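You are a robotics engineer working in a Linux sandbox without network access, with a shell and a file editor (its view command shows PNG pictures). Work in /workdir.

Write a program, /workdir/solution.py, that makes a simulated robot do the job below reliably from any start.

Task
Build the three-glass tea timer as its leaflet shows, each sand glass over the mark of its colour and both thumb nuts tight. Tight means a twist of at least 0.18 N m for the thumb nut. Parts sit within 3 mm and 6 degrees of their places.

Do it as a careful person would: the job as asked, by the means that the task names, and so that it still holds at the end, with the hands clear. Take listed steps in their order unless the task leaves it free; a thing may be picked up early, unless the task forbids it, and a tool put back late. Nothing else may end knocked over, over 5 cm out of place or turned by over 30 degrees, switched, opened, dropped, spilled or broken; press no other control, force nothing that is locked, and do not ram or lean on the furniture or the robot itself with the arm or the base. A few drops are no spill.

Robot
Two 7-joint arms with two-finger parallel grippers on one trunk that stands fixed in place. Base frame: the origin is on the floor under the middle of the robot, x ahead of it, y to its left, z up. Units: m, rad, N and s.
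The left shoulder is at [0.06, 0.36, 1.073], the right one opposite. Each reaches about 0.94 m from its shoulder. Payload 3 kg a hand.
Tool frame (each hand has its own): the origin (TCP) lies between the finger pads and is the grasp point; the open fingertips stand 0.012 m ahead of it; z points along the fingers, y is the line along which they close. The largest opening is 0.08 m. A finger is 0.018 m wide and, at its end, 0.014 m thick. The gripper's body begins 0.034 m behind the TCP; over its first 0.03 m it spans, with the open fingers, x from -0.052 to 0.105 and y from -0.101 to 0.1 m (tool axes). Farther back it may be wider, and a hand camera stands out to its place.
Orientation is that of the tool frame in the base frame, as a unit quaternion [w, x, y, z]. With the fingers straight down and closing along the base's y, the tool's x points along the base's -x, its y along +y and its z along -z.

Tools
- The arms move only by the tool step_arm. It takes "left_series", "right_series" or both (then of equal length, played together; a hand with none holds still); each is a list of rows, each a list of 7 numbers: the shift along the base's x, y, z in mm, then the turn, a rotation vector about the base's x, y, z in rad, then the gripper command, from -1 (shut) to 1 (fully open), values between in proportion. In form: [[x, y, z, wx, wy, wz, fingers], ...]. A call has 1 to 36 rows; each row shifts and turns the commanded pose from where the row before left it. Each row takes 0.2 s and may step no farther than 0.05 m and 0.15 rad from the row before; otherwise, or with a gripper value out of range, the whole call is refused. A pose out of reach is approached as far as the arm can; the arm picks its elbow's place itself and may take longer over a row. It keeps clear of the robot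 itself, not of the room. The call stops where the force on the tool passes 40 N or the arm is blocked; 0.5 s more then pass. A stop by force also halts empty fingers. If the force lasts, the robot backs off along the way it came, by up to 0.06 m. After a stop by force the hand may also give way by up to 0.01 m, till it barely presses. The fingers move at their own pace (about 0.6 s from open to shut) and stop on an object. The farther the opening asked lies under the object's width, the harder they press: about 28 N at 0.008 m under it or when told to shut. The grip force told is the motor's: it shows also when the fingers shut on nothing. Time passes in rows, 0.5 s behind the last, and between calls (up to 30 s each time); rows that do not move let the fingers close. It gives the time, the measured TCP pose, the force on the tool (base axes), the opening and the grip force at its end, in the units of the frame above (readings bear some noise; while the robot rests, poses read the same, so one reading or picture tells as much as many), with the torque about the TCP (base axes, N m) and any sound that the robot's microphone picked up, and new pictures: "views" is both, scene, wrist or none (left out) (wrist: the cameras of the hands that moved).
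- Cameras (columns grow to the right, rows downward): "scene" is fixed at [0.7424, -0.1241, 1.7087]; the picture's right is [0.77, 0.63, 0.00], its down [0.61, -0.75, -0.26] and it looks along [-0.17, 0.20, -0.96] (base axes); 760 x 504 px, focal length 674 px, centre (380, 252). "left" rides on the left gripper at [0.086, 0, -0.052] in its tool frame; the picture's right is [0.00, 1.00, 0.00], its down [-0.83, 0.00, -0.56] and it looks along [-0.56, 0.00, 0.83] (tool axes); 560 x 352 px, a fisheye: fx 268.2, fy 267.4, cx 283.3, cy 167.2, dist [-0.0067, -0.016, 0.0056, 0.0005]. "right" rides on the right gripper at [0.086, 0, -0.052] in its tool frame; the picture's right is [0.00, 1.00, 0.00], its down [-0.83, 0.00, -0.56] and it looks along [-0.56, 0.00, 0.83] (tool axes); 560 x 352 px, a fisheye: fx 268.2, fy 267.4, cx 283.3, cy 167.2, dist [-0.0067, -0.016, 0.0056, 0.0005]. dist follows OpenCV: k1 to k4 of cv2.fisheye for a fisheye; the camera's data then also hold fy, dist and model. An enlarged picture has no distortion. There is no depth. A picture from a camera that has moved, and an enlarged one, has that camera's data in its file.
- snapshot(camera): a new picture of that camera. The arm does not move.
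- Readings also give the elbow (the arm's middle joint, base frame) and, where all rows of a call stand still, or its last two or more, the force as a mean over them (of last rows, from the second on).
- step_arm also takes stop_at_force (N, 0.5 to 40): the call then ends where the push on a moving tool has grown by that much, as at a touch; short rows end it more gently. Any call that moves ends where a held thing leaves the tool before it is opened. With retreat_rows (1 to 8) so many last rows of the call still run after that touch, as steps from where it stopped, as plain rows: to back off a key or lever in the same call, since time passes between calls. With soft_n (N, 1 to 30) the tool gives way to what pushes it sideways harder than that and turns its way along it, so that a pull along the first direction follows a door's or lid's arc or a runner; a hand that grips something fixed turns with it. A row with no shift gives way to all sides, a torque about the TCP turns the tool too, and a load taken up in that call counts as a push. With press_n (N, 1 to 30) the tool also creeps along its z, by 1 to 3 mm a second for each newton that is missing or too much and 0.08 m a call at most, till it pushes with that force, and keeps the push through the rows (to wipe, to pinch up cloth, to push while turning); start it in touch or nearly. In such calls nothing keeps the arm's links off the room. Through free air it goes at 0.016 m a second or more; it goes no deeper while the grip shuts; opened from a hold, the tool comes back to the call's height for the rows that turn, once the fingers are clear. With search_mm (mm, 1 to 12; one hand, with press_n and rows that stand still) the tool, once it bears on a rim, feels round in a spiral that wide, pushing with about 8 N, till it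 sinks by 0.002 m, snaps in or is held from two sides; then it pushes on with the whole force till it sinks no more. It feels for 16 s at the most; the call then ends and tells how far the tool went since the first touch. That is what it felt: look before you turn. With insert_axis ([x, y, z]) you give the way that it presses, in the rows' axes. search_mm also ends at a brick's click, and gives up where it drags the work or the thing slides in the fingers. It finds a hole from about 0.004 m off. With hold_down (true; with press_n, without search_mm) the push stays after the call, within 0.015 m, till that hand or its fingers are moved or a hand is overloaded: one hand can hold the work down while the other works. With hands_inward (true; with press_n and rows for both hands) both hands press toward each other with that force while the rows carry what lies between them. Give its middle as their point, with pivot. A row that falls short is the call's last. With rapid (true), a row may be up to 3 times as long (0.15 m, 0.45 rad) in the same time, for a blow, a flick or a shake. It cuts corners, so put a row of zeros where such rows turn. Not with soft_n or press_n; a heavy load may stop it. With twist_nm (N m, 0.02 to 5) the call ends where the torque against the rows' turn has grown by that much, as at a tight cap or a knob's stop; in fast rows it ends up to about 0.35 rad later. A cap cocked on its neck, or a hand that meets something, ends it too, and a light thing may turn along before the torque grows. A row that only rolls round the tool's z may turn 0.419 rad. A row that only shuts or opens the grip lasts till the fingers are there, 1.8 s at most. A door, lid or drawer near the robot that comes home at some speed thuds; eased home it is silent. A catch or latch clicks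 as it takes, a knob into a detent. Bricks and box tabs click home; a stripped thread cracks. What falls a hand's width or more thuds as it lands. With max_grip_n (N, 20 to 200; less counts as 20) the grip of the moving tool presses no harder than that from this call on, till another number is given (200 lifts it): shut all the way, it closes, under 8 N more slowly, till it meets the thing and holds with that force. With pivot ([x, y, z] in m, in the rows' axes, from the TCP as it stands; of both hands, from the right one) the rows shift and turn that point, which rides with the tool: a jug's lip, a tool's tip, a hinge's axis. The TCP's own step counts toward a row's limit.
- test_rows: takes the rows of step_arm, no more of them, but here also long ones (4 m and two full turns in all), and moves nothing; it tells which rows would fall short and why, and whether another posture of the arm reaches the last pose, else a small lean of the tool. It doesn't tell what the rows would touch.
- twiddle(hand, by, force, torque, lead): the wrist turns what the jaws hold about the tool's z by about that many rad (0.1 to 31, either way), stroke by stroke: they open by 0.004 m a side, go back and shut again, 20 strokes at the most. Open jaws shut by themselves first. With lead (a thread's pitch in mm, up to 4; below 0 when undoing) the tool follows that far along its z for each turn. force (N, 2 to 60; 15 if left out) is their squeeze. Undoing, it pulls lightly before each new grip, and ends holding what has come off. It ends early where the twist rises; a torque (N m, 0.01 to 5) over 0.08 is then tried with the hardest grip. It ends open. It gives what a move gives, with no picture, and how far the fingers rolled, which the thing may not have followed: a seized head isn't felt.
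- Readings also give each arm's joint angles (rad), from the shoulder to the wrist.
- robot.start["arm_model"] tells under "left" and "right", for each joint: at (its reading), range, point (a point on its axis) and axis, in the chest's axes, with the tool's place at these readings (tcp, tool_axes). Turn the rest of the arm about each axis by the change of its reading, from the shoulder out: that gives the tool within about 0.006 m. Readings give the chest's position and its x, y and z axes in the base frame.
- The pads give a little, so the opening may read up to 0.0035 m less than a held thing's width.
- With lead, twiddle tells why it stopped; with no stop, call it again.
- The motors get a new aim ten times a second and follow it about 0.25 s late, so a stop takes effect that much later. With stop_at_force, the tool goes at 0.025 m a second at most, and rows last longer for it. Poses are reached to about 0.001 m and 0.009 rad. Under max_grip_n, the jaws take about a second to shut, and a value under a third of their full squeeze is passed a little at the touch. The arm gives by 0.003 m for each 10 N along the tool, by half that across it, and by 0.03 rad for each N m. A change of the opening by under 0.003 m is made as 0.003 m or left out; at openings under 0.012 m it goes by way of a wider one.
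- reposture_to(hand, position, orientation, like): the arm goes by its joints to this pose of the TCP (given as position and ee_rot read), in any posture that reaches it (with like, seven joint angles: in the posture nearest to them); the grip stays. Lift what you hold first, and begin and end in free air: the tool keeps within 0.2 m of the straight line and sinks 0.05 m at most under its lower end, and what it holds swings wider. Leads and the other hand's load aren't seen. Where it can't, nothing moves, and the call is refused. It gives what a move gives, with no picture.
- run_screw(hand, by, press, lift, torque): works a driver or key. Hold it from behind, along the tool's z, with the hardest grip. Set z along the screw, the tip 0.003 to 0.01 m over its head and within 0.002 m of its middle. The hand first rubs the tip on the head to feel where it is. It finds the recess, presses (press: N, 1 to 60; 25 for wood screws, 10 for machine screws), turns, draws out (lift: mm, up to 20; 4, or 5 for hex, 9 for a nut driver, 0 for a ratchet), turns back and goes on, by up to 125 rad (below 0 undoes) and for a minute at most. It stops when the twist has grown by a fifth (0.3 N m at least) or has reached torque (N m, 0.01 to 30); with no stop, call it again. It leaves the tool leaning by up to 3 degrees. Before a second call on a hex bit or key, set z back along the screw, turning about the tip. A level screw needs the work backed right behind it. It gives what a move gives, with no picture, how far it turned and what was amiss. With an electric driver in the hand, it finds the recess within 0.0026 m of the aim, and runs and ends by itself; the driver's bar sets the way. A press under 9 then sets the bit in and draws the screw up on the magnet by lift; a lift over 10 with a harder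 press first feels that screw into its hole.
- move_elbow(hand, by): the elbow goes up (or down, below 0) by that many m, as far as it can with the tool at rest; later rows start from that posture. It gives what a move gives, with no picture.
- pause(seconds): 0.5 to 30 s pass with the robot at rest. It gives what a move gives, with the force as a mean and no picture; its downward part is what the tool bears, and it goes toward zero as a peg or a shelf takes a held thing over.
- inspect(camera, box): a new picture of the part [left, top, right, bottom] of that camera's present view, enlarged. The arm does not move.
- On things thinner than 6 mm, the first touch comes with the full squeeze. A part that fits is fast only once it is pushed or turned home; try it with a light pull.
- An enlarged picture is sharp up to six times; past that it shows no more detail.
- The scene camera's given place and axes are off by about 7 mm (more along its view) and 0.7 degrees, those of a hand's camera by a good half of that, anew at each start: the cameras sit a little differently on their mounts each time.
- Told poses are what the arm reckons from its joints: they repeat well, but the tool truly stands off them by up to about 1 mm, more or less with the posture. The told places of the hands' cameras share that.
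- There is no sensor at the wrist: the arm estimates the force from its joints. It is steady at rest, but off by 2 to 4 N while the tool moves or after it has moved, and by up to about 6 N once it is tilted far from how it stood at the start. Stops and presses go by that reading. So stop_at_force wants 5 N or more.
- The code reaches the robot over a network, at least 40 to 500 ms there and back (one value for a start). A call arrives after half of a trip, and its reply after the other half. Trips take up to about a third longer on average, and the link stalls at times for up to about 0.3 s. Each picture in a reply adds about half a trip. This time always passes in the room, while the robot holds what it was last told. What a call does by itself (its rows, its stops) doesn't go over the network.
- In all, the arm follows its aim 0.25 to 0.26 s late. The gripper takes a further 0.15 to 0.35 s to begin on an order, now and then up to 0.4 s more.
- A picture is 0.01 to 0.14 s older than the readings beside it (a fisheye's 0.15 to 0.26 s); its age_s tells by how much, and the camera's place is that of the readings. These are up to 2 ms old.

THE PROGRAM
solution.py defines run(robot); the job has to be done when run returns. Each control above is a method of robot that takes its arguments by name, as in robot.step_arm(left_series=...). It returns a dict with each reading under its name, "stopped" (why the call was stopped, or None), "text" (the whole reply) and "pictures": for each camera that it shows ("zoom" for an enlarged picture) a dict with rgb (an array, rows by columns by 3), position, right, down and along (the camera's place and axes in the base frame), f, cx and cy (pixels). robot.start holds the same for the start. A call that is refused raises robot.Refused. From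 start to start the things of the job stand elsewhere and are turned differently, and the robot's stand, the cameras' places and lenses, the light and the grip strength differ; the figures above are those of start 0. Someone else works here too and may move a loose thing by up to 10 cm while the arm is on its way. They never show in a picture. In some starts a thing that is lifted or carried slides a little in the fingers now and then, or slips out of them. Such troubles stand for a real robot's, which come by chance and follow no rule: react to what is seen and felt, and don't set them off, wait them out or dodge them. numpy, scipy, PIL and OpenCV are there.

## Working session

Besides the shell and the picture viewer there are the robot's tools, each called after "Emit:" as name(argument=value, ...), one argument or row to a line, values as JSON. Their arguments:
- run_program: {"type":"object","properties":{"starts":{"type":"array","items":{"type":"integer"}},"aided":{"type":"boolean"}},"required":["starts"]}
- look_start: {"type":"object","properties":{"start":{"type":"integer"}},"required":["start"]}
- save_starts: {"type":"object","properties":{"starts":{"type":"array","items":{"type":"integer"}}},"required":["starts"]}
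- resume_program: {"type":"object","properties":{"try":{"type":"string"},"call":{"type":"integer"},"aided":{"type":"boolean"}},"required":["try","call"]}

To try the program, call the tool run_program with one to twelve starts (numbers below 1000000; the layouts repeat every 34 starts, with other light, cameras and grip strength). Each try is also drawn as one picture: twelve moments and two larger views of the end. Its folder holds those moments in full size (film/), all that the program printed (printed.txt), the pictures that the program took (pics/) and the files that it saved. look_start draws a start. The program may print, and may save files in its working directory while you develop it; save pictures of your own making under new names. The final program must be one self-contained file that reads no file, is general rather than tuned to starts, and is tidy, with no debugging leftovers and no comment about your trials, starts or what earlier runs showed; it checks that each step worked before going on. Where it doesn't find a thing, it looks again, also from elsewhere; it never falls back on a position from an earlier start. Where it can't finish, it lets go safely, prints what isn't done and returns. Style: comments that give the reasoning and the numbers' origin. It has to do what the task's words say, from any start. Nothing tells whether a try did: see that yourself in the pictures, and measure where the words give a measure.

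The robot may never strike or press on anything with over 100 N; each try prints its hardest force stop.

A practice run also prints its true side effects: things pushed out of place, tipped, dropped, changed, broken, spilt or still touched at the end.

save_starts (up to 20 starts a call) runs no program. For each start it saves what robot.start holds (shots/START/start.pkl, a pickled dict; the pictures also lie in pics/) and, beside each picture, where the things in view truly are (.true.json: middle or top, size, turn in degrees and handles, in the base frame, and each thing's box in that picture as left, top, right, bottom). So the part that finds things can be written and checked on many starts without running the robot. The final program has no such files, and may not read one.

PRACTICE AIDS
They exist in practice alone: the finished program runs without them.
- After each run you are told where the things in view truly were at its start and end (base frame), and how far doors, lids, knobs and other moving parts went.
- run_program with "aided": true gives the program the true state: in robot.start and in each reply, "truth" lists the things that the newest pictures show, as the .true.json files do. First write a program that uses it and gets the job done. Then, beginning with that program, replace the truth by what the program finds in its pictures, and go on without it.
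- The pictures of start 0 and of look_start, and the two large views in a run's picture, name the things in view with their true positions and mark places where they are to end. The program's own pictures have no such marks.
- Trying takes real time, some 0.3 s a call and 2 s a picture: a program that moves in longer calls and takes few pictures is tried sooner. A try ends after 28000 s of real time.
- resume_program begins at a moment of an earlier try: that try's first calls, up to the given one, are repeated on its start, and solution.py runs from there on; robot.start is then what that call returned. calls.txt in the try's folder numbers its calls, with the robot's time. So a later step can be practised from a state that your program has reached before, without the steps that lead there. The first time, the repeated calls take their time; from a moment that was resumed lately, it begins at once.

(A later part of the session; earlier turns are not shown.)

```bash
cd /workdir; cat dev/e_see.py
```

```text
# ---------------------------------------------------------------------------- pictures
def ramp(value, low, high):
    return np.clip((value - low) / (high - low), 0, 1)


class View:
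    """A hand camera's picture. Projections take in the hand's present calibration."""

    def __init__(self, arm, picture):
        self.arm, self.picture = arm, picture
        self.rgb = picture["rgb"].astype(np.float32)
        self.told_eye = np.array(picture["position"], float)
        axes = np.array([picture["right"], picture["down"], picture["along"]], float)
        self.told_axes = Rotation.from_matrix(axes).as_matrix()
        # The tool's pose follows from the camera's, which is told with more digits.
        self.tool_R = self.told_axes.T @ CAMERA_AXES
        self.tool_p = self.told_eye - self.tool_R @ CAMERA_AT
        self.opening = arm["width"]
        self.maps = {}

    @property
    def eye(self):
        return self.told_eye + self.arm.camera_error[:3] @ self.told_axes

    @property
    def axes(self):
        return Rotation.from_rotvec(self.arm.camera_error[3:]).as_matrix().T @ self.told_axes

    def pixels(self, points):
        return lens_pixels(self.picture, (points - self.eye) @ self.axes.T)

    def shows(self, pixels, border=2):
        rows, columns = self.rgb.shape[:2]
        u, v = pixels[..., 0], pixels[..., 1]
        return (u > border) & (u < columns - 1 - border) & (v > border) & (v < rows - 1 - border)

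    def fingers(self):
        """Both fingers as things that hide others."""
        half = self.opening / 2
        return [Part("finger", self.tool_p + self.tool_R @ [-FINGER_WIDTH / 2, y, FINGERTIP - 0.05], self.tool_R)
                for y in (half, -half - FINGER_DEPTH)]

    def pads(self):
        return Part("pads", self.tool_p, self.tool_R)

    def at(self, points, stuff):
        """The likeness at the points, and which are in sight: inside the lens's circle (58
        degrees) and ahead of the hand, which fills the picture beyond the fingertips."""
        rays = (points - self.eye) @ self.axes.T
        pixels = lens_pixels(self.picture, rays)
        seen = self.shows(pixels) & (rays[..., 2] > 0.53 * np.linalg.norm(rays, axis=-1)) & (rays[..., 1] < 0.26 * rays[..., 2])
        return sample(self.likeness(stuff), pixels), seen

    def likeness(self, stuff):
        """How much each pixel looks like the stuff, 0 to 1. Colours are taken as log ratios
        to the table's, which takes out the light and the camera's colour cast."""
        if stuff not in self.maps:
            log = np.log((cv2.GaussianBlur(self.rgb, (0, 0), 0.8) + 6) / (self.arm.table_colour + 6))
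            self.maps[stuff] = LIKENESS[stuff](
                bright=log[..., :2].mean(axis=2), blue=log[..., 2] - log[..., :2].mean(axis=2),
                green=log[..., 1] - log[..., 0]).astype(np.float32)
        return self.maps[stuff]


def look(arm, points=None, margin=0.012):
    """A new picture from the resting hand: all of it, or enlarged about the points."""
    arm.call("pause", seconds=0.5)      # the arm lags its aim by 0.25 s, and the picture by as much again
    if points is None:
        view = View(arm, arm.call("snapshot", camera=arm.name)["pictures"][arm.name])
    else:
        rays = ((points - arm.position) @ arm.orientation - CAMERA_AT) @ CAMERA_AXES.T - arm.camera_error[:3]
        pixels = lens_pixels(arm.lens, rays)
        border = (arm.lens["f"] * margin / np.linalg.norm(rays, axis=1))[:, None]
        size = np.array(arm.lens["rgb"].shape[1::-1])
        low, high = np.clip([(pixels - border).min(axis=0), (pixels + border).max(axis=0)], 0, size)
        half = np.maximum((high - low) / 2, 47)      # the picture is sharp up to six times
        middle = np.clip((low + high) / 2, half, size - half)
        box = [int(v) for v in (*(middle - half), *(middle + half))]
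        view = View(arm, arm.call("inspect", camera=arm.name, box=box)["pictures"]["zoom"])
    arm.reading_error += view.tool_p - arm.position
    return view


LIKENESS = {
    "table": lambda bright, blue, green: ramp(-np.hypot(blue, 2 * green), -0.3, -0.15) * ramp(bright, -0.9, -0.5),
    "walnut": lambda bright, blue, green: (ramp(0.4 * blue - green - 0.15 * bright, 0.04, 0.3)
                                           * ramp(-np.abs(blue + 0.05), -0.42, -0.25) * ramp(green, -0.5, -0.35)),
    "paper": lambda bright, blue, green: ramp(bright, -0.45, -0.15) * ramp(blue, 0.14, 0.26),
    "brass": lambda bright, blue, green: ramp(-blue, 0.08, 0.55) * ramp(-np.abs(green), -0.5, -0.3),
    "yellow": lambda bright, blue, green: ramp(-blue, 0.15, 0.8) * ramp(-np.abs(green + 0.05), -0.3, -0.15),
    "red": lambda bright, blue, green: ramp(-green, 0.27, 0.65),
    "green": lambda bright, blue, green: ramp(green, 0.25, 0.6),
    "steel": lambda bright, blue, green: ramp(blue, 0.05, 0.5),
    "black": lambda bright, blue, green: ramp(-bright, -0.2, 1.0) * ramp(blue, 0.03, 0.18),
    "grey": lambda bright, blue, green: ramp(bright, -0.9, -0.2) * ramp(blue, 0.03, 0.18),
    "hole": lambda bright, blue, green: ramp(-bright, 0.0, 2.5),
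}


def lens_pixels(lens, rays):
    """Pixels of rays given in camera axes, for a pinhole or an OpenCV fisheye."""
    across = np.maximum(np.hypot(rays[..., 0], rays[..., 1]), 1e-9)
    if lens.get("model") == "fisheye":
        angle = np.arctan2(across, rays[..., 2])
        radius = angle * np.polyval([*lens["dist"][::-1], 1.0], np.minimum(angle, 1.3) ** 2)
    else:
        radius = across / np.maximum(rays[..., 2], 1e-6)
    focal = np.array([lens["f"], lens.get("fy", lens["f"])])
    # The told centre counts from the picture's corner, array indices from a pixel's middle.
    return rays[..., :2] * (radius / across)[..., None] * focal + [lens["cx"] - 0.5, lens["cy"] - 0.5]


def sample(image, pixels):
    flat = np.clip(pixels, -5, 5000).reshape(-1, 2).astype(np.float32)
    padded = np.resize(flat, (-(-len(flat) // 1024), 1024, 2))      # remap takes only so long a side
    values = cv2.remap(image, padded, None, cv2.INTER_LINEAR, borderMode=cv2.BORDER_REPLICATE)
    return values.reshape(-1, *image.shape[2:])[:len(flat)].reshape(pixels.shape[:-1] + image.shape[2:])


# ---------------------------------------------------------------------------- edge fitting
@dataclass
class Outline:
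    """Points along the edges that one solid should show in one view."""
    view: View
    solid: Solid
    points: np.ndarray
    normals: np.ndarray     # outward, in the picture


OUTLINE_STEP = 4.0      # pixels between outline points


def outlines(view, part, others=()):
    eye, axes, found = view.eye, view.axes, []
    for solid in part.solids:
        corners = part.p + solid.corners @ part.R.T
        rays = (corners - eye) @ axes.T
        # A hole shows only from the side that it opens to, and its rim is tested just off the face.
        opens = (solid.stuff == "hole") * np.sign(solid.middle[2] - part.solids[0].middle[2]) * part.R[:, 2]
        if solid.stuff == "mirror" or rays[:, 2].min() < 0.005 or (opens.any() and opens @ unit(eye - corners[0]) < 0.25):
            continue
        flat = rays[:, :2] / rays[:, 2:]
        order = cv2.convexHull(flat.astype(np.float32), returnPoints=False)[:, 0]
        order = np.r_[order, order[0]]
        run = np.r_[0, np.cumsum(np.linalg.norm(np.diff(flat[order], axis=0), axis=1))]
        at = np.arange(0, run[-1], OUTLINE_STEP / view.picture["f"])
        side = np.searchsorted(run, at, side="right") - 1
        a, b = corners[order[side]], corners[order[side + 1]]
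        points = a + (b - a) * ((at - run[side]) / (run[side + 1] - run[side]))[:, None]
        pixels = view.pixels(points)
        along = unit(view.pixels(points + 1e-4 * unit(b - a)) - pixels)
        keep = view.shows(pixels, 5) & ~part.hides(eye, points + 0.002 * opens, but=solid)
        for other in [*others, *view.fingers()] if part.kind != "pads" else ():
            keep &= ~other.hides(eye, points)
        if keep.any():
            found.append(Outline(view, solid, points[keep], along[keep, ::-1] * [1, -1]))
    return found


def pixel_gradient(view, points, normals):
    """How far an edge moves along its normal, in pixels, for a shift of its point."""
    pixels = view.pixels(points)
    return np.stack([((view.pixels(points + 1e-4 * axis) - pixels) * normals).sum(axis=1) / 1e-4
                     for axis in np.eye(3)], axis=1)


def find_edges(outline, reach):
    """For each outline point: how far out along the normal the picture's edge lies, in
    pixels, and how sure that is (0 to 1)."""
    view, normals = outline.view, outline.normals
    offsets = np.arange(-int(reach) - 3, int(reach) + 4)
    line = view.pixels(outline.points)[:, None] + offsets[:, None] * normals[:, None]
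    band = line[None] + np.array([-1.5, 0, 1.5])[:, None, None, None] * (normals[:, None, ::-1] * [1, -1])
    colour = sample(view.rgb, band).mean(axis=0)
    like = sample(view.likeness(outline.solid.stuff), band).mean(axis=0)
    step = np.linalg.norm(colour[:, 2:] - colour[:, :-2], axis=2) / (colour.mean(axis=(1, 2)) + 20)[:, None]
    # An edge of the part has its stuff on the inner side only.
    fall = like[:, :-6] - like[:, 6:]
    peaks = (step[:, 2:-2] >= step[:, 1:-3]) & (step[:, 2:-2] > step[:, 3:-1])
    merit = peaks * ramp(fall, 0.02, 0.3) * ramp(step[:, 2:-2], 0.02, 0.3)
    best = np.argmax(merit * np.exp(-0.5 * (offsets[3:-3] / (0.8 * reach)) ** 2), axis=1)
    rows = np.arange(len(best))
    before, at, after = (step[rows, best + 1 + k] for k in range(3))
    between = np.clip(0.5 * (before - after) / np.minimum(before - 2 * at + after, -1e-6), -0.5, 0.5)
    return offsets[3:-3][best] + between, merit[rows, best]


@dataclass
class Edges:
    """Found edges as linear equations: direction . shift of the point = offset."""
    points: np.ndarray
    directions: np.ndarray
    offsets: np.ndarray
    weights: np.ndarray
    lengths: np.ndarray     # how much outline each point stands for
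    sharp: np.ndarray       # whether a clear edge lies right on it

    @classmethod
    def of(cls, outline, reach):
        gradient = pixel_gradient(outline.view, outline.points, outline.normals)
        scale = np.linalg.norm(gradient, axis=1)
        offsets, merit = find_edges(outline, max(reach * np.median(scale), 2.0))
        lengths = OUTLINE_STEP / scale
        # An edge is good to 0.2 mm or 0.4 px, and errors hang together over some 5 mm.
        weights = merit * np.minimum(lengths / 0.005, 1) / (0.0002 ** 2 + (0.4 / scale) ** 2)
        sharp = (merit > 0.08) & (np.abs(offsets) < np.hypot(0.0007 * scale, 0.8))
        return cls(outline.points, gradient / scale[:, None], offsets / scale, weights, lengths, sharp)

    def rates(self, pivot, frame):
        """How the offsets answer to shifts along and turns about the frame's axes."""
        return np.c_[self.directions @ frame, np.cross(self.points - pivot, self.directions) @ frame]


def robust_step(rates, edges, so_far, spread, reach):
    """Least squares step with a prior about the start; edges that don't agree lose their say."""
    rates = np.vstack(rates) * spread
    offsets, weights = (np.concatenate([getattr(e, name) for e in edges]) for name in ("offsets", "weights"))
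    step = np.zeros(len(spread))
    for scale in reach * np.array([1.0, 0.5, 0.3, 0.3]):
        w = weights / (1 + ((offsets - rates @ step) / scale) ** 2) ** 2
        step = np.linalg.solve(rates.T @ (rates * w[:, None]) + np.eye(len(spread)),
                               rates.T @ (w * offsets) - so_far / np.maximum(spread, 1e-9))
    return step * spread


def moved(parts, change, pivot, frame):
    """The parts after a shift and a turn about the pivot, both given in the frame's axes."""
    turn = Rotation.from_rotvec(frame @ change[3:]).as_matrix()
    return [replace(part, p=pivot + turn @ (part.p - pivot) + frame @ change[:3], R=turn @ part.R) for part in parts]


def all_outlines(views, parts, others):
    return [outline for view in views for part in parts
            for outline in outlines(view, part, [*others, *(q for q in parts if q is not part)])]


def search(views, parts, spread, others, pivot, frame):
    """Of many changes drawn from the spread, the one that has the most of each stuff just inside
    its outline and the least just outside. Each round draws closer about the best so far."""
    best, draws = np.zeros(6), np.random.default_rng(0).standard_normal((5, 400, 6))
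    draws[:, 0] = 0
    for narrowing, draw in zip((1.0, 0.8, 0.45, 0.25, 0.12), draws):
        changes = draw * spread * narrowing
        turns = Rotation.from_rotvec(changes[:, 3:] @ frame.T).as_matrix()
        centre, tolerance = pivot + frame @ best[:3], max(0.6 * narrowing * spread[:3].max(), 0.0007)
        score, count = np.zeros(len(changes)), 1
        for outline in all_outlines(views, moved(parts, best, pivot, frame), others):
            points, normals, view = outline.points[::3], outline.normals[::3], outline.view
            pixels = view.pixels(centre + (points - centre) @ turns.transpose(0, 2, 1) + (changes[:, :3] @ frame.T)[:, None])
            gap = max(min(tolerance, outline.solid.size / 4) * view.picture["f"] / np.linalg.norm(points[0] - view.eye), 1.5)
            like = view.likeness(outline.solid.stuff)
            across = normals * gap * np.resize([1.0, 0.3, 0.6], (len(points), 1))       # mixed, so the score has a peak
            score += np.maximum(sample(like, pixels - across) - sample(like, pixels + across), 0).sum(axis=1)
            count += len(points)
        unlikely = (((best + changes) / np.maximum(spread, 1e-9)) ** 2).sum(axis=1)
        best = best + changes[np.argmax(score / count - 0.004 * unlikely)]
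    return best


def sharpness(edges):
    """The share of the expected outline that the pictures bear out."""
    return sum(e.lengths @ e.sharp for e in edges) / (sum(e.lengths.sum() for e in edges) + 0.004)


def fit(views, parts, spread, others=(), pivot=None, frame=np.eye(3)):
    """Move the parts as one body till their outlines lie on the pictures' edges. The spread
    (mm, then degrees, in the frame's axes) says how far off they may be. Gives the moved
    parts and the share of their outline that was found."""
    spread = np.r_[np.multiply(spread[:3], 0.001), np.radians(spread[3:])]
    pivot = parts[0].middle if pivot is None else pivot
    change, edges = search(views, parts, spread, others, pivot, frame), []
    for reach in (0.003, 0.0015, 0.001, 0.001):
        edges = [Edges.of(outline, reach) for outline in all_outlines(views, moved(parts, change, pivot, frame), others)]
        if edges:
            rates = [e.rates(pivot + frame @ change[:3], frame) for e in edges]
            change = change + robust_step(rates, edges, change, spread, reach)
    return moved(parts, change, pivot, frame), sharpness(edges)


def evidence(views, part, others):
    """The length of outline that the pictures bear out, less the length that they don't. Unlike
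    the share, it favours the guess that explains more."""
    edges = [Edges.of(outline, 0.001) for outline in all_outlines(views, [part], others)]
    return sum(e.lengths @ (2 * e.sharp - 1) for e in edges)


def calibrate(arm, views, base):
    """Find how the camera truly sits on the hand, from pictures of the shut pads and of the base
    from several sides. Gives the base and the share of the outlines that was found."""
    arm.camera_error = np.zeros(6)
    first = views[0]
    [pads], _ = fit([first], [first.pads()], (5, 5, 5, 0, 0, 0))
    arm.camera_error[:3] = first.told_axes @ (first.tool_p - pads.p)
    [base], _ = fit(views, [base], (8, 8, 8, 0, 0, 4))
    # The base's place and yaw, then the mount: told to be off by about 4 mm and 0.4 degrees.
    spread = np.r_[0.01, 0.01, 0.01, 0, 0, 0.1, [0.005] * 3, [0.008] * 3]
    edges = []
    for reach in (0.004, 0.003, 0.002, 0.001, 0.001):
        edges, rates = [], []
        for view in views:
            for part, moves in ((base, 1), (view.pads(), 0)):
                for outline in outlines(view, part):
                    edges.append(Edges.of(outline, reach))
                    rates.append(np.c_[moves * edges[-1].rates(base.p, np.eye(3)),
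                                       -edges[-1].rates(view.eye, view.told_axes.T)])
        step = robust_step(rates, edges, np.r_[np.zeros(6), arm.camera_error], spread, reach)
        [base] = moved([base], step[:6], base.p, np.eye(3))
        arm.camera_error = arm.camera_error + step[6:]
    return base, sharpness(edges)
```

```bash
cd /workdir; cat dev/f_find.py
```

```text
# ---------------------------------------------------------------------------- the survey
# Shares of a part's outline that whole pictures bear out: 0.4 and more for the part, 0.3 at most for anything else.
FOUND, SURELY_FOUND = 0.32, 0.45
PERHAPS = 0.2               # enough to go and look closely
SEEN = 0.45                 # in a close picture: 0.6 and more where the part is there
CLUTTER_HEIGHT = 0.125      # other things count as being as tall as the syrup bottles
# How a part may come to rest after a fall: the height of its lowest point over the table, and its
# lean. The holders and the base are 12 to 18 mm high, which one height and a free fit cover.
FALLS = {"pillar": [(0, 90), (0.014, 90), (0, 65), (0.014, 0)],
         "glass": [(0, 90), (0.014, 90), (0, 65), (0, 115), (0.014, 0)],
         "bar": [(0, 8), (0.014, 0), (0, 45), (BAR_TOP, 0)],
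         "nut": [(0, 90), (0.014, 0), (BAR_TOP, 0)]}
FREE = (3, 3, 5, 8, 8, 5)   # how far such a guess may be off


def grid_at(z, grid=GRID):
    return np.dstack([grid, np.full(grid.shape[:2], z)])


def blur(image, cells):
    return cv2.GaussianBlur(image.astype(np.float32), (0, 0), cells)


def table_colour(views):
    """The table is the large warm, bright area under the hands."""
    colours = np.vstack([view.rgb[::3, ::3].reshape(-1, 3) for view in views])
    red, green, blue = (colours + 6).T
    warm = (green > 1.15 * blue) & (red > 1.1 * green) & (green > np.median(green))
    return np.median(colours[warm], axis=0)


def table_height(views):
    """The level at which the table's rim and what lies on it fall together in all views."""
    levels, agreement = np.arange(0.55, 0.95, 0.008), []
    for z in levels:
        points, details = grid_at(z, GRID[::2, ::2]), []
        for view in views:
            wood, seen = view.at(points, "table")
            details.append((blur(wood, 1) - blur(wood, 3)) * seen)
        agreement.append((np.sum(details, axis=0) ** 2 - np.sum(np.square(details), axis=0)).sum())
    return levels[np.argmax(agreement)]


def disc(radius):
    return cv2.getStructuringElement(cv2.MORPH_ELLIPSE, (2 * int(radius / CELL) + 1,) * 2)


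def cells_around(radius):
    steps = CELL * np.arange(-int(radius / CELL) - 1, int(radius / CELL) + 2)
    return np.stack(np.meshgrid(steps, steps, indexing="ij"), axis=-1)


def mean_over(image, mask):
    return cv2.filter2D(image, -1, (mask / mask.sum()).astype(np.float32))


def placed(parts, x, y, yaw):
    """Parts that are given about the origin, turned and moved to a place on the table."""
    return moved(parts, np.r_[x, y, 0, 0, 0, np.radians(yaw)], np.zeros(3), np.eye(3))


def likelier(*finds):
    """Of pairs of parts and their share, the one with the greatest share."""
    return max(finds, key=lambda find: find[1])


class Survey:
    """Finds things in whole pictures from several places. Level slices through the room are
    filled with what the pictures show there; only at a thing's true height do they agree."""

    def __init__(self, views, table):
        self.views, self.table, self.slices = views, table, {}
        wood = cv2.morphologyEx((self.slice("table", table) > 0.4).astype(np.uint8), cv2.MORPH_OPEN, disc(0.009))
        _, labels, stats, _ = cv2.connectedComponentsWithStats(wood)
        bare = np.pad(labels == 1 + np.argmax(stats[1:, cv2.CC_STAT_AREA]), 30).astype(np.uint8)
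        # Gaps of up to 16 cm in the bare wood are things on the table, not its rim.
        self.on_table = cv2.morphologyEx(bare, cv2.MORPH_CLOSE, disc(0.08))[30:-30, 30:-30]

    def slice(self, stuff, z):
        key = stuff, round(z, 3)
        if key not in self.slices:
            like, seen = np.array([view.at(grid_at(z), stuff) for view in self.views]).transpose(1, 0, 2, 3)
            # The mean of roots counts a picture that dissents for more than one that agrees.
            self.slices[key] = np.float32((np.sqrt(like) * seen).sum(axis=0) / np.maximum(seen.sum(axis=0), 1.5)) ** 2
        return self.slices[key]

    def match(self, parts):
        """For each grid cell: how well the parts' slices are filled there, and not round them."""
        around = cells_around(max(np.abs(part.corners()[:, :2]).max() for part in parts) + 0.012)
        if parts[0].kind == "leaflet":      # only its foot is at one height: paper behind it, wood before it
            along, back, _ = np.moveaxis(grid_at(0, around) @ parts[0].R, -1, 0)
            strip = (np.abs(along) < LEAFLET[0] / 2) & (np.abs(back) < 0.025)
            return (mean_over(self.slice("paper", self.table), strip & (back > 0))
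                    * mean_over(self.slice("table", self.table), strip & (back < 0)))
        scores = []
        for part in [part for part in parts if part.kind in ("base", "bar")] or parts:      # of the timer, its wood tells most
            for solid in part.solids:
                if solid.stuff in ("walnut", "brass", *COLOURS) and solid.size > 0.012:
                    heights = part.p[2] + solid.corners @ part.R[2]
                    for z in np.arange(heights.max() - 0.004, heights.min(), -0.03):
                        outside = solid.outside((grid_at(z, around) - part.p) @ part.R)
                        layer = self.slice(solid.stuff, z)
                        scores.append(mean_over(layer, outside < 0.001) - mean_over(layer, np.abs(outside - 0.007) < 0.004))
        return np.mean(scores, axis=0)

    def find(self, model, yaws, known, judges=None, spread=(3, 3, 0, 0, 0, 3), decoys=()):
        """The place where the model (parts about the origin, at their true heights) fits best,
        apart from the known parts, and the share of its outline that is borne out there."""
        scores = np.array([self.match(placed(model, 0, 0, yaw)) for yaw in yaws])
        best, found = np.where(cv2.dilate(self.on_table, disc(0.04)), scores.max(axis=0), -1), [(None, 0.0)]
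        for other in known:
            if other.kind == model[0].kind == "leaflet":
                best[np.linalg.norm(GRID - other.p[:2], axis=2) < 0.25] = -1
        for _ in range(12):
            cell = np.unravel_index(np.argmax(best), best.shape)
            best[np.linalg.norm(GRID - GRID[cell], axis=2) < 0.022] = -1
            parts = placed(model, *GRID[cell], yaws[np.argmax(scores[:, cell[0], cell[1]])])
            if len(found) <= 5 and not any(parts[0].runs_into(other) for other in known):
                parts, share = fit(judges or self.views, parts, spread, known)
                doubts = sum(decoy.name == parts[0].name and flat_distance(decoy.middle, parts[0].middle) < 0.025 for decoy in decoys)
                found.append((parts, share * 0.6 ** doubts))
        return likelier(*found)

    def find_base(self, bench, **options):
        """The base with what is on it, or None. Its two ends look alike: it is taken to have turned least."""
        model = [part.seen_from(bench.base.p - up(self.table), bench.base.R) for part in bench.timer]
        timer, share = fit(self.views, bench.timer, (3, 3, 0, 0, 0, 3))
        if share < SURELY_FOUND:
            timer, share = likelier((timer, share), self.find(model, bench.base.yaw + np.arange(-90, 90, 6), (), **options))
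        return timer[0] if share > FOUND else None

    def share_in(self, bench, seat):
        others = [part for part in bench.timer if np.linalg.norm(part.p - bench.on(seat).p) > 0.001]
        return fit(self.views, [bench.on(seat)], (1.5, 1.5, 1, 1, 1, 1), others)[1]

    def check_seats(self, bench):
        """The bench without the parts that have left their seats. None can leave from under the bar or a nut."""
        for seat in bench.filled[::-1]:
            on_top = seat.kind == bench.filled[-1].kind
            if on_top and seat.kind in ("glass", "bar") and self.share_in(bench, seat) < FOUND:
                bench = bench.emptied(seat)
        return bench

    def find_standing(self, seat, known, decoys):
        """The likeliest part for the seat that stands on its holder or on the table, and its share."""
        best = None, 0.0
        for lift in sorted({HOLDER_LIFT[seat.kind], 0.0}, reverse=True):
            if best[1] < SURELY_FOUND:
                model = [Part(seat.kind, up(self.table + lift), colour=seat.colour)]
                best = likelier(best, self.find(model, np.arange(0, 180, 6) if seat.kind == "bar" else (0,), known, decoys=decoys))
        return best

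    def find_anyhow(self, seat, known, bench):
        """The same, but it may also have fallen, even into its seat."""
        best = self.find_standing(seat, known, bench.decoys)
        if seat.kind != "nut":
            best = likelier(best, ([bench.on(seat)], self.share_in(bench, seat)))
        for floor, lean in FALLS[seat.kind]:
            if best[1] < SURELY_FOUND:
                part = Part(seat.kind, np.zeros(3), colour=seat.colour).resting(self.table + floor, lean)
                yaws = np.arange(0, 360, 12) if lean or seat.kind == "bar" else (0,)
                parts, share = self.find([part], yaws, known, spread=FREE, decoys=bench.decoys)
                # A free fit flatters, so the rarer ways to rest have to be plainly better.
                best = likelier(best, (parts, share if (floor, lean) == (0, 90) else 0.75 * share))
        return best

    def find_loose(self, bench, seats, known):
        """Parts for the seats, the plainest kinds first, and all that stand before any that have fallen.
        A part is sure only where it stood before: from afar, a nut looks the same either way up."""
        loose, missing = [], []
        for seat in sorted(seats, key=lambda seat: ("bar", "glass", "pillar", "nut").index(seat.kind)):
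            parts, share = self.find_standing(seat, [*known, *loose], bench.decoys)
            stayed = share > FOUND and (not bench.loose and not bench.filled or any(
                old.name == seat.name and old.sure and old.lean < 1 and np.linalg.norm(old.p - parts[0].p) < 0.006 for old in bench.loose))
            if stayed or share > SURELY_FOUND:
                loose.append(replace(parts[0], sure=stayed))
            else:
                missing.append(seat)
        for seat in missing:
            parts, share = self.find_anyhow(seat, [*known, *loose], bench)
            if share > PERHAPS:
                loose.append(replace(parts[0], sure=False))
        return loose

    def clutter(self, known):
        """Points over the cells where something else stands: far more pictures show it than bare wood."""
        standing = self.on_table > 0
        for height in (0.008, 0.025):
            points, votes = grid_at(self.table + height), 0
            for view in self.views:
                verdict = np.where(view.likeness("table") > 0.4, -1.5, 1).astype(np.float32)
                for part in known:
                    for solid in part.solids:
                        hull = cv2.convexHull(view.pixels(part.p + solid.surface @ part.R.T).round().astype(np.int32))
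                        cv2.polylines(cv2.fillConvexPoly(verdict, hull, 0), [hull], True, 0, 5)
                votes = votes + sample(verdict, view.pixels(points)) * view.at(points, "table")[1]
            standing &= votes > 1.2
        standing = cv2.morphologyEx(standing.astype(np.uint8), cv2.MORPH_OPEN, disc(0.006))[::4, ::4] > 0
        return np.vstack([grid_at(self.table + height, GRID[::4, ::4])[standing] for height in np.linspace(0.02, CLUTTER_HEIGHT, 5)])

    def inventory(self, bench, held):
        """The bench with everything found anew but the base, and the part that is held, if any."""
        bench, leaflets = self.check_seats(bench), []
        while len(leaflets) < 2:
            parts, share = self.find([Part("leaflet", up(self.table))], np.arange(0, 360, 5), [*bench.timer, *leaflets], spread=(15, 15, 0, 0, 0, 3))
            if share < 0.28:        # wood and paper meet only along its foot, so less of it shows than of a part
                break
            leaflets += parts
        seats = bench.empty_seats()
        if held:
            seats.remove(next(seat for seat in seats if seat.name == held.name))
        loose = self.find_loose(bench, seats, [*bench.timer, *leaflets])
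        holders = {part.kind: part for part in (*bench.fixtures, *holders_under(loose, self.table)) if part.kind != "leaflet"}
        bench = replace(bench, on_table=self.on_table, loose=tuple(loose), fixtures=(*leaflets, *holders.values()))
        return replace(bench, clutter=self.clutter(bench.things))


def holders_under(parts, table):
    """The holders hardly show against the table, but a full set of parts tells where theirs is."""
    for kind, count in (("pillar", 2), ("glass", 3), ("bar", 1)):
        group = [part for part in parts if part.kind == kind and abs(part.p[2] - table - HOLDER_LIFT[kind]) < 1e-6]
        if len(group) == count:
            middle = np.mean([part.p for part in group], axis=0)
            outermost = max(group, key=lambda part: flat_distance(part.p, middle))
            holder = Part(f"{kind} holder", np.r_[middle[:2], table], turn_z(outermost.yaw if count == 1 else heading(outermost.p - middle)))
            if holder.solids[0].outside(np.array([part.seen_from(holder.p, holder.R).p * [1, 2, 0] for part in group])).max() < 1e-6:
                yield holder


def how_it_rests(views, part, bench):
    """The part as close pictures show it, or None. The survey may have it 15 mm off and any way
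    round, so a first round finds its place and a second which way it lies."""
    others = [*bench.timer, *bench.loose]
    for shift, least in ((9, PERHAPS), (3, SEEN)):
        floor = max(part.bottom, bench.table)
        guesses = [part, part.settled(bench.table), part.resting(floor, 0, part.yaw)]
        if part.kind != "bar":
            guesses += [part.turned_over(), part.resting(floor, 180), *(part.resting(floor, 90, yaw) for yaw in range(0, 360, 45))]
        fits = [fit(views, [guess], (shift, shift, shift, 10, 10, 12), others) for guess in guesses]
        found = [parts[0] for parts, share in fits if share > least and parts[0].bottom > bench.table - 0.003]
        if not found:
            return None
        part = max(found, key=lambda part: evidence(views, part, others))
    if abs(wrap(part.lean, 90)) < 5:        # square to the table, for all that the pictures can tell
        part = part.settled(bench.table if part.bottom < bench.table + 0.002 else part.bottom)
    return replace(part, sure=True)


def marks_seen(view, base, side):
    """The colours of the marks on that long side of the base, in the order of the pockets, or nothing.
    That side may lie in shadow, so the three are only compared with each other."""
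    patch = np.array([(x, side * BASE_SIZE[1] / 2, BASE_SIZE[2] / 2 + z) for x in np.linspace(-0.011, 0.011, 23) for z in (-0.002, 0, 0.002)])
    points = base.p + (patch + np.outer((-1, 0, 1), [POCKET_X, 0, 0])[:, None]) @ base.R.T
    red, green, blue = np.log(np.median(sample(view.rgb, view.pixels(points)), axis=1) + 1).T
    greenness, blueness = green - red, blue - (red + green) / 2
    order = np.argsort(-greenness)      # green, yellow, red
    if np.diff(greenness[order]).max() > -0.12 or np.argmin(blueness) != order[1]:
        return ()
    return tuple(COLOURS[k] for k in np.argsort(order))
```

```bash
cd /workdir; cat dev/g_plan.py
```

```text
# ---------------------------------------------------------------------------- planning
# Costs count risk: next to nothing for a roomy, upright grasp, about 2 at the limit of reach or room.
TILTS = (0, -12, 12, -20, 20, -28, 28, -33, -38, -44, -50)      # at the table's level the hand's body allows no more
TILT_RANGE = (-80, 50)
SET_DOWN_COST = {"nut": 1.5, "bar": 2.5, "glass": 4.0, "pillar": 5.0, "base": 3.5}      # slim things may topple
HOPELESS = 1000.0
LEAST_STROKE = 105  # of the wrist's 300 degrees; the six turns of a nut would take too long with less
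NUT_TIPS = 20       # a nut that is let go at this slant tips onto its nearer side; it would from 26 degrees


def ready_pose(arm):
    """High over the table, before its own shoulder."""
    return Pose(np.array([0.56, 0.22 * arm.side, 1.15]))


def tilt_cost(tilt):
    """Leaning forward brings the camera down toward the table; leaning back lifts it."""
    return 0.15 * (tilt != 0) + abs(tilt) / 100 + max(tilt - 20, 0) / 30 + max(-tilt - 60, 0) / 30


def upright_tilt(load):
    """The hand's tilt at which its load stands upright."""
    return np.degrees(np.arctan2(-load.R[0, 2], -load.R[2, 2]))


def pose_for(load, part, yaw):
    """The hand's pose, of about that yaw, which puts its load where the part is."""
    ahead, _, rise = part.R[:, 2] @ turn_z(yaw)
    pose = Pose(part.p, yaw, round(wrap(upright_tilt(load) - np.degrees(np.arctan2(ahead, rise))), 6))
    if part.kind in ("bar", "base"):
        pose = replace(pose, yaw=yaw + wrap(part.yaw - heading(pose.R @ load.R[:, 0]), 180))
    return pose.shifted(-pose.R @ load.p)


def poses_for(arm, load, part):
    """All such poses that the wrist can take, the least roll first. The fingers close across the
    bar, along the base, across a round part that lies, and any way on one that stands."""
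    if part.kind in ("bar", "base"):
        yaws = arm.yaws_for(part.p, part.yaw + 90 * (part.kind == "base"), 180)
    elif part.lies:
        yaws = arm.yaws_for(part.p, heading(part.R[:, 2]), 180)
    else:
        yaws = arm.yaws_for(part.p, part.yaw, 15)
    poses = [pose_for(load, part, yaw) for yaw in yaws]
    return [pose for pose in poses if TILT_RANGE[0] <= pose.tilt <= TILT_RANGE[1]]


def held_at(part, hold, upright):
    """The part in the axes of a hand that has its TCP at the hold, and the part upright at that tilt."""
    pose = Pose(np.array(hold, float), 90 * (part.kind == "base"), upright)
    return replace(part, p=np.zeros(3), R=np.eye(3)).seen_from(pose.p, pose.R)


def off_the_floor(load, part, tilt, table):
    """The load, taken so much higher that the fingertips stay off what the part rests on."""
    vertical, near = Pose(part.p, 0, tilt).R[2], load.surface()
    underside = -(near[np.linalg.norm(near, axis=1) < 0.035] @ vertical).min()
    over_table = part.p[2] - load.p @ vertical - table
    lack = finger_reach(tilt) - min(underside - HANDLING[part.kind].tip, over_table - 0.0015)
    return replace(load, p=load.p - max(lack, 0) * vertical)


def grips(part, target, table):
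    """The ways to hold a part that let it be put down as the target: cost, the part as it is taken, and the load.
    The hand tilts about its closing line by as much as the part has to be righted."""
    holds = HANDLING[part.kind].holds
    sides = [part, part.turned_over()] if part.kind == "pillar" and part.lean > 15 else [part]      # its ends are alike
    for taken, hold, tilt in itertools.product(sides, holds if part.lies or part.kind in ("bar", "base") else holds[:1], TILTS):
        for upright in {round(wrap(tilt + sign * taken.lean), 1) for sign in (1, -1)}:
            end = round(min(wrap(upright - target.lean), wrap(upright + target.lean), key=abs), 1)
            if TILT_RANGE[0] <= end <= TILT_RANGE[1]:
                load = off_the_floor(off_the_floor(held_at(taken, hold, upright), taken, tilt, table), target, end, table)
                yield tilt_cost(tilt) + tilt_cost(end) + 25 * np.linalg.norm(np.subtract(hold, holds[0])) * (part.kind != "base"), taken, load


def swing_of(base, seat):
    """The way that the timer's far end goes when it turns along with that nut, clockwise."""
    return np.sign(seat.x) * base.R[:, 1]


def stop_pose(base, seat, yaw, tilt):
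    """Shut fingertips, as low as the bar's underside, 6 mm short of the side of its far end."""
    swing, pose = swing_of(base, seat), Pose(base.point(-1.1 * seat.x, 0, BAR_TOP - BAR_SIZE[2] + finger_reach(tilt)), yaw, tilt)
    fingers = np.abs(swing @ pose.R) @ [FINGER_WIDTH / 2, CARRIER_HALF, FINGERTIP]
    return pose.shifted(swing * (BAR_SIZE[1] / 2 + 0.006 + fingers))


@dataclass(frozen=True)
class Screwing:
    """How a hand turns a nut: its first pose and the length of its strokes. To tighten the nut,
    the other hand helps: it stands where the timer would turn to, as a stop."""
    cost: float = HOPELESS
    arm: Arm = None
    first: Pose = None
    stroke: float = 0.0
    helper: Arm = None
    stop: Pose = None
    slide: tuple = ()       # what has to come first, if anything: arm, poses, and the base after them


@dataclass(frozen=True)
class Move:
    """One part carried by one hand, to a seat or to a free place on the table."""
    cost: float = HOPELESS
    arm: Arm = None
    part: Part = None
    load: Part = None
    pick: Pose = None
    target: Part = None
    place: Pose = None
    seat: Seat = None
    stroke: float = 0.0     # for a nut

    def done_on(self, bench):
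        return bench.without(self.part).plus(self.target.settled(bench.table), self.seat)


def cost_of(moves):
    return sum(move.cost for move in moves)


class Planner:
    def __init__(self, arms):
        self.arms = arms
        self.active = None      # the arm that is over the table
        self.snags = []         # arms and poses that didn't work out

    def pose_cost(self, bench, arm, pose, opening, rise, enough=HOPELESS):
        """The cost of working at the pose and going straight up from it."""
        ends = pose, pose.shifted(up(rise))
        stretches = [arm.stretch(end) for end in ends]
        if min(stretches) < LEAST_STRETCH or max(stretches) > FULL_STRETCH:
            return HOPELESS
        cost = 2 * ramp(max(stretches), EASY_STRETCH, FULL_STRETCH) ** 2 + abs(pose.yaw - arm.own_yaw(pose.p)) / 1500
        cost += 3 * sum(other is arm and flat_distance(snag.p, pose.p) < 0.02 and abs(wrap(snag.yaw - pose.yaw, 180)) < 35
                        for other, snag in self.snags)
        if cost >= enough or arm.crowds_other(pose) or not all(arm.wrist_fits(end) and arm.elbow_fits(end) for end in ends):
            return HOPELESS
        gap = min(arm.clearance(pose, opening, bench.balls), arm.lowest_point(pose) - bench.table - 0.003)
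        return cost + 4 * ramp(-gap, -0.007, 0) ** 2 + 0.15 * ramp(-gap, -0.03, -0.007) if gap > 0 else HOPELESS

    def best_pose(self, bench, arm, load, part, rise, enough):
        """The cheapest pose that has the load where the part is, and its cost; the bench is without the part."""
        best = HOPELESS, None
        for pose in poses_for(arm, load, part):
            if abs(pose.yaw - arm.own_yaw(pose.p)) / 1500 >= min(best[0], enough):
                break
            cost = self.pose_cost(bench, arm, pose, HANDLING[part.kind].opening, rise, min(best[0], enough))
            if cost < best[0] and pose.p[2] - finger_reach(pose.tilt) > bench.table + 0.001:
                best = cost, pose
        return best

    def screwing(self, bench, arm, nut):
        """The best run of yaws for strokes on the nut; the bench is without the timer."""
        grasp, best = nut.p + HANDLING["nut"].holds[0], Screwing()
        poses = [Pose(grasp, arm.own_yaw(grasp) + roll) for roll in np.arange(arm.roll_range[1] - 15, arm.roll_range[0], -15)]
        costs = [self.pose_cost(bench, arm, pose, HANDLING["nut"].opening, 0.03) for pose in poses]
        for first, last in itertools.combinations(range(len(poses)), 2):
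            stroke = 15 * (last - first)
            cost = max(costs[first:last + 1]) + 150 / stroke - 0.5
            if stroke >= LEAST_STROKE and cost < best.cost:
                best = Screwing(cost, arm, poses[first], stroke)
        return best

    def steadied(self, bench, seat, enough=HOPELESS):
        """The best way for both hands to tighten the nut where it is. The helper reaches in from beyond the
        timer's far end, leaning away from the other hand. The harder a hand grips, the tighter it gets the nut."""
        best, rest, nut = Screwing(), bench.without(bench.base), bench.on(seat)
        outward = heading(bench.base.p - nut.p)
        for arm, helper in itertools.permutations(self.arms):
            weakness = 3 * max(ramp(helper.strength, 14, 22) - ramp(arm.strength, 14, 22), 0)
            alone = self.screwing(rest, arm, nut).cost if weakness < enough else HOPELESS
            for tilt, aside in itertools.product((45, -45, -60), (0, -30, 30)):
                for yaw in helper.yaws_for(nut.p, outward + 180 * (tilt > 0) + aside, 360)[:1]:
                    stop, cost = stop_pose(bench.base, seat, yaw, tilt), weakness + abs(aside) / 100
                    if cost + alone < enough:
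                        cost += self.pose_cost(rest, helper, stop, 0.0, 0.05)
                    if cost + alone < enough:
                        balls = helper.balls(stop)
                        plan = self.screwing(replace(rest, helper=balls), arm, nut)
                        if cost + plan.cost < enough and arm.clearance(ready_pose(arm), 0.0, balls) > 0.01:
                            enough = cost + plan.cost
                            best = replace(plan, cost=enough, helper=helper, stop=stop)
        return best

    def sliding(self, bench, shift, turn):
        """Cost, arm and poses to slide the timer so far by its bar, and the base in the end."""
        best, rest, shares = (HOPELESS, None, None), bench.without(bench.base), np.linspace(0, 1, 13)
        bases = [replace(bench.base, p=bench.base.p + share * shift, R=turn_z(share * turn) @ bench.base.R) for share in shares]
        rim = bench.base.solids[0].surface
        room = rest.room_at(np.array([base.p + rim @ base.R.T for base in bases])).min(axis=1)
        for arm in self.arms if room.min() >= min(room[0], 0.008) and room[-1] > 0.004 else ():
            for yaw in arm.yaws_for(bench.base.p, bench.base.yaw, 180):
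                poses = [Pose(base.point(z=BAR_TOP - BAR_SIZE[2] / 2), yaw + share * turn) for base, share in zip(bases, shares)]
                if arm.roll_range[0] < poses[-1].yaw - arm.own_yaw(poses[-1].p) < arm.roll_range[1]:
                    cost = max(self.pose_cost(rest, arm, pose, HANDLING["bar"].opening, 0.05) for pose in poses)
                    best = min(best, (cost, arm, poses), key=lambda way: way[0])
        return *best, bases[-1]

    def tightening(self, bench, seat):
        """The best way to tighten the nut, if need be after a slide of the timer."""
        best, steps = self.steadied(bench, seat), np.linspace(-0.16, 0.16, 9)
        slides = [(1 + 6 * np.hypot(x, y) + abs(turn) / 200, np.array([x, y, 0]), turn)
                  for x, y, turn in itertools.product(steps, steps, range(-180, 181, 30))]
        for effort, shift, turn in sorted(slides, key=lambda slide: slide[0]):
            if effort + 0.3 < best.cost:        # hardly any tightening costs less than that
                cost, arm, poses, base = self.sliding(bench, shift, turn)
                if effort + cost < best.cost:
                    plan = self.steadied(bench.plus(base), seat, best.cost - effort - cost)
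                    if plan.arm:
                        best = replace(plan, cost=effort + cost + plan.cost, slide=(arm, poses, base))
        return best

    def carry(self, bench, part, targets, seat=None):
        """The cheapest way to take the part to one of the targets, which all lean alike."""
        best, rest, how = Move(), bench.without(part), HANDLING[part.kind]
        holder = next((arm for arm in self.arms if arm.load and part not in bench.things), None)
        if holder:
            ways = [(0.0, holder, part, holder.load)]
        else:
            ways = [(cost + 0.2 * (arm is not self.active), arm, taken, load)
                    for cost, taken, load in grips(part, targets[0], bench.table) for arm in self.arms]
        for cost, arm, taken, load in sorted(ways, key=lambda way: way[0]):
            # From a steeper hand, the camera has the seat behind the fingers; a nut is screwed on straight.
            if cost >= best.cost or (seat and abs(upright_tilt(load)) > (3 if seat.kind == "nut" else 45)):
                continue
            pick_cost, pick = (0.0, None) if holder else self.best_pose(rest, arm, load, taken, lift_of(part), best.cost - cost)
            if cost + pick_cost >= best.cost or (pick and arm.clearance(pick, how.opening, as_balls(taken.surface())) < 0.004):
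                continue
            for target in targets:
                if seat in NUT_SEATS:
                    start = self.screwing(rest.without(rest.base), arm, target)
                    place_cost, place, stroke = start.cost, start.first, start.stroke
                else:
                    rise, stroke = bench.table + HOVER - target.p[2] if seat else how.look, 0.0
                    place_cost, place = self.best_pose(rest, arm, load, target, rise, best.cost - cost - pick_cost)
                if cost + pick_cost + place_cost < best.cost:
                    best = Move(cost + pick_cost + place_cost, arm, part, load, pick, target, place, seat, stroke)
        return best

    def places(self, bench, part, count, lean=0):
        """Free places for the part on the table: roomy, within easy reach of both arms, not far off."""
        rest, grid, options = bench.without(part), grid_at(bench.table, GRID[::4, ::4]), []
        long = part.kind in ("base", "bar")
        half_width = 0.05 if lean == 90 and part.kind != "nut" else np.abs(part.solids[0].corners[:, 1]).max()
        for yaw in range(0, 180, 30) if long else (0,):
            points = grid[:, :, None] + np.outer((-ROD_X, 0, ROD_X) if long else (0,), turn_z(yaw)[:, 0])
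            gap = rest.room_at(points).min(axis=2) - half_width
            far = np.max([np.linalg.norm((points - arm.shoulder)[..., :2], axis=3) for arm in self.arms], axis=(0, 3))
            score = np.minimum(gap, 0.06) - 0.4 * np.maximum(far - 0.74, 0) - 0.03 * np.linalg.norm((grid - part.p)[..., :2], axis=2)
            options += [(score[cell], yaw, grid[cell]) for cell in zip(*np.nonzero(gap > 0.015))]
        chosen = []
        for _, yaw, p in sorted(options, key=lambda option: -option[0]):
            if len(chosen) < count and all(flat_distance(p, other.p) + 0.001 * abs(wrap(yaw - other.yaw, 180)) > 0.05 for other in chosen):
                chosen.append(Part(part.kind, p, turn_z(yaw), part.colour))
        return [place.resting(bench.table, lean, yaw) for place in chosen for yaw in range(0, 360, 30)] if lean else chosen

    def route(self, bench, part, seat, may_shift=True):
        """The moves that get the part into the seat. On the way it may be set down and grasped afresh:
        a quarter turn nearer to upright each time, or, once, just as it is in a better place."""
        best, extra = [self.carry(bench, part, [bench.on(seat)], seat)], SET_DOWN_COST[part.kind]
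        lean = 90 * round(part.lean / 90)
        if part.kind == "nut":      # half a turn is too much for the hand
            righter = [lean - 90 + NUT_TIPS] if lean else []
        else:
            righter = [0] if lean else []
        for new_lean in righter + [lean] * may_shift:
            if cost_of(best) < (HOPELESS if new_lean == lean > 0 else extra + 1):
                break
            places = self.places(bench, part, 8 if part.lean > 15 else 3, new_lean)
            for _ in range(3):
                first = self.carry(bench, part, places) if places else Move()
                if first.cost + extra >= min(cost_of(best), HOPELESS) or (lean and cost_of(best) < HOPELESS):
                    break
                after = first.done_on(bench)
                best = min(best, [replace(first, cost=first.cost + extra), *self.route(after, after.loose[-1], seat, False)], key=cost_of)
                places = [place for place in places if flat_distance(place.middle, first.target.middle) > 0.01]
        return best

    def step(self, bench, held=None):
        """The cheapest moves that fill the next seats, starting with the held part if there is one."""
        seats, best = bench.next_seats(), [Move(3 * HOPELESS)]
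        if held:
            seats = [seat for seat in bench.empty_seats() if seat.name == held.name]
        for part, seat in itertools.product([held] if held else bench.loose, seats):
            if part.name == seat.name:
                moves = self.route(bench, part, seat)
                if len(seats) > 1 and cost_of(moves) < min(cost_of(best), HOPELESS):
                    moves += self.step(bench.without(part).plus(part, seat))
                best = min(best, moves, key=lambda moves: cost_of(moves) + HOPELESS * (moves[0].arm is None))
        return best

    def job_cost(self, bench, enough=HOPELESS):
        cost = 0.0
        while bench.empty_seats() and cost < enough:
            moves = self.step(bench)
            cost += cost_of(moves)
            for move in moves if cost < enough else ():
                bench = move.done_on(bench)
        for seat in NUT_SEATS:      # a slide of the whole timer seldom costs more than 2.5
            cost += min(self.steadied(bench, seat, 2.5).cost, 2.5) if cost < enough else 0.0
        return cost

    def base_move(self, bench):
        """The move of the base that makes the rest of the job easiest, or None if it best stays."""
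        best, least = None, self.job_cost(bench) - SET_DOWN_COST["base"]
        for place in self.places(bench, bench.base, 10):
            if least < 4:       # hardly any job costs less
                break
            move = self.carry(bench, bench.base, [place])
            cost = move.cost + self.job_cost(move.done_on(bench), least - move.cost) if move.cost < least else HOPELESS
            if cost < min(least, HOPELESS / 2):
                best, least = move, cost
        return best

    def side_view(self, bench, side):
        """The arm and pose that look most squarely and freely at one long side of the base, or None."""
        normal, face = side * bench.base.R[:, 1], bench.base.point(0, side * BASE_SIZE[1] / 2, BASE_SIZE[2] / 2)
        marks = face + np.outer(np.linspace(-0.045, 0.045, 10), bench.base.R[:, 0])
        best, least = None, HOPELESS
        for arm, back, height, tilt in itertools.product(self.arms, (0.1, 0.06, 0.02), (0.16, 0.2, 0.25), (0, -30)):
            for yaw in arm.yaws_for(face, heading(-normal), 45):
                pose = Pose(face + back * normal + up(height), yaw, tilt)
                eye = pose.p + pose.R @ CAMERA_AT
                ray = unit(face - eye)
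                ahead = CAMERA_AXES @ (ray @ pose.R)
                if ahead[2] > 0.85 and -0.45 < ahead[1] < 0.2:      # in the picture, and short of the fingers
                    cost = 4 * (1 + ray @ normal) + abs(tilt) / 100 + 0.5 * (arm is not self.active)
                    cost += 10 * np.any([thing.hides(eye, marks) for thing in (*bench.loose, *bench.fixtures)], axis=0).mean()
                    cost += self.pose_cost(bench, arm, pose, 0.04, 0.0, least - cost)
                    if cost < least:
                        best, least = (arm, pose), cost
        return best

    def round_views(self, bench, part):
        """The arm and poses from which its camera sees the part closely from three sides, or None."""
        best, least = None, HOPELESS
        for arm, height in itertools.product(self.arms, (0.09, 0.13, 0.18, 0.24, 0.3)):
            poses = [arm.within_reach(Pose(part.middle + up(height), arm.own_yaw(part.middle) + arm.side * roll)) for roll in (70, -20, -110)]
            cost = 10 * height + 0.3 * (arm is not self.active) + max(
                self.pose_cost(bench, arm, pose, 0.0, 0.0) + 30 * flat_distance(pose.p, part.middle) for pose in poses)
            if cost < least:
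                best, least = (arm, poses), cost
        return best

    def way(self, bench, arm, goal):
        """Up, across and down, no higher than it takes for hand and load to clear everything by 2 cm."""
        things = cKDTree(bench.balls[:, :3])
        opening = max(arm["width"], 0.04 * (arm.fingers + 1))

        def clear(pose):
            load = pose.p + arm.load.surface()[::3] @ pose.R.T if arm.load else pose.p[None]
            return (arm.clearance(pose, opening, bench.balls) > 0.02 and things.query(load)[0].min() > 0.02
                    and min(load[:, 2].min(), arm.lowest_point(pose)) > bench.table + 0.02)

        for z in goal.p[2] + np.arange(0, 0.4, 0.015):
            start = arm.aim.at_height(max(z, arm.aim.p[2]))
            across = [arm.within_reach(pose) for pose in (start, *start.steps_to(goal.at_height(z), 0.03, 7.5))]
            if all(clear(pose) for pose in across):
                break
        return [*across, goal]
```

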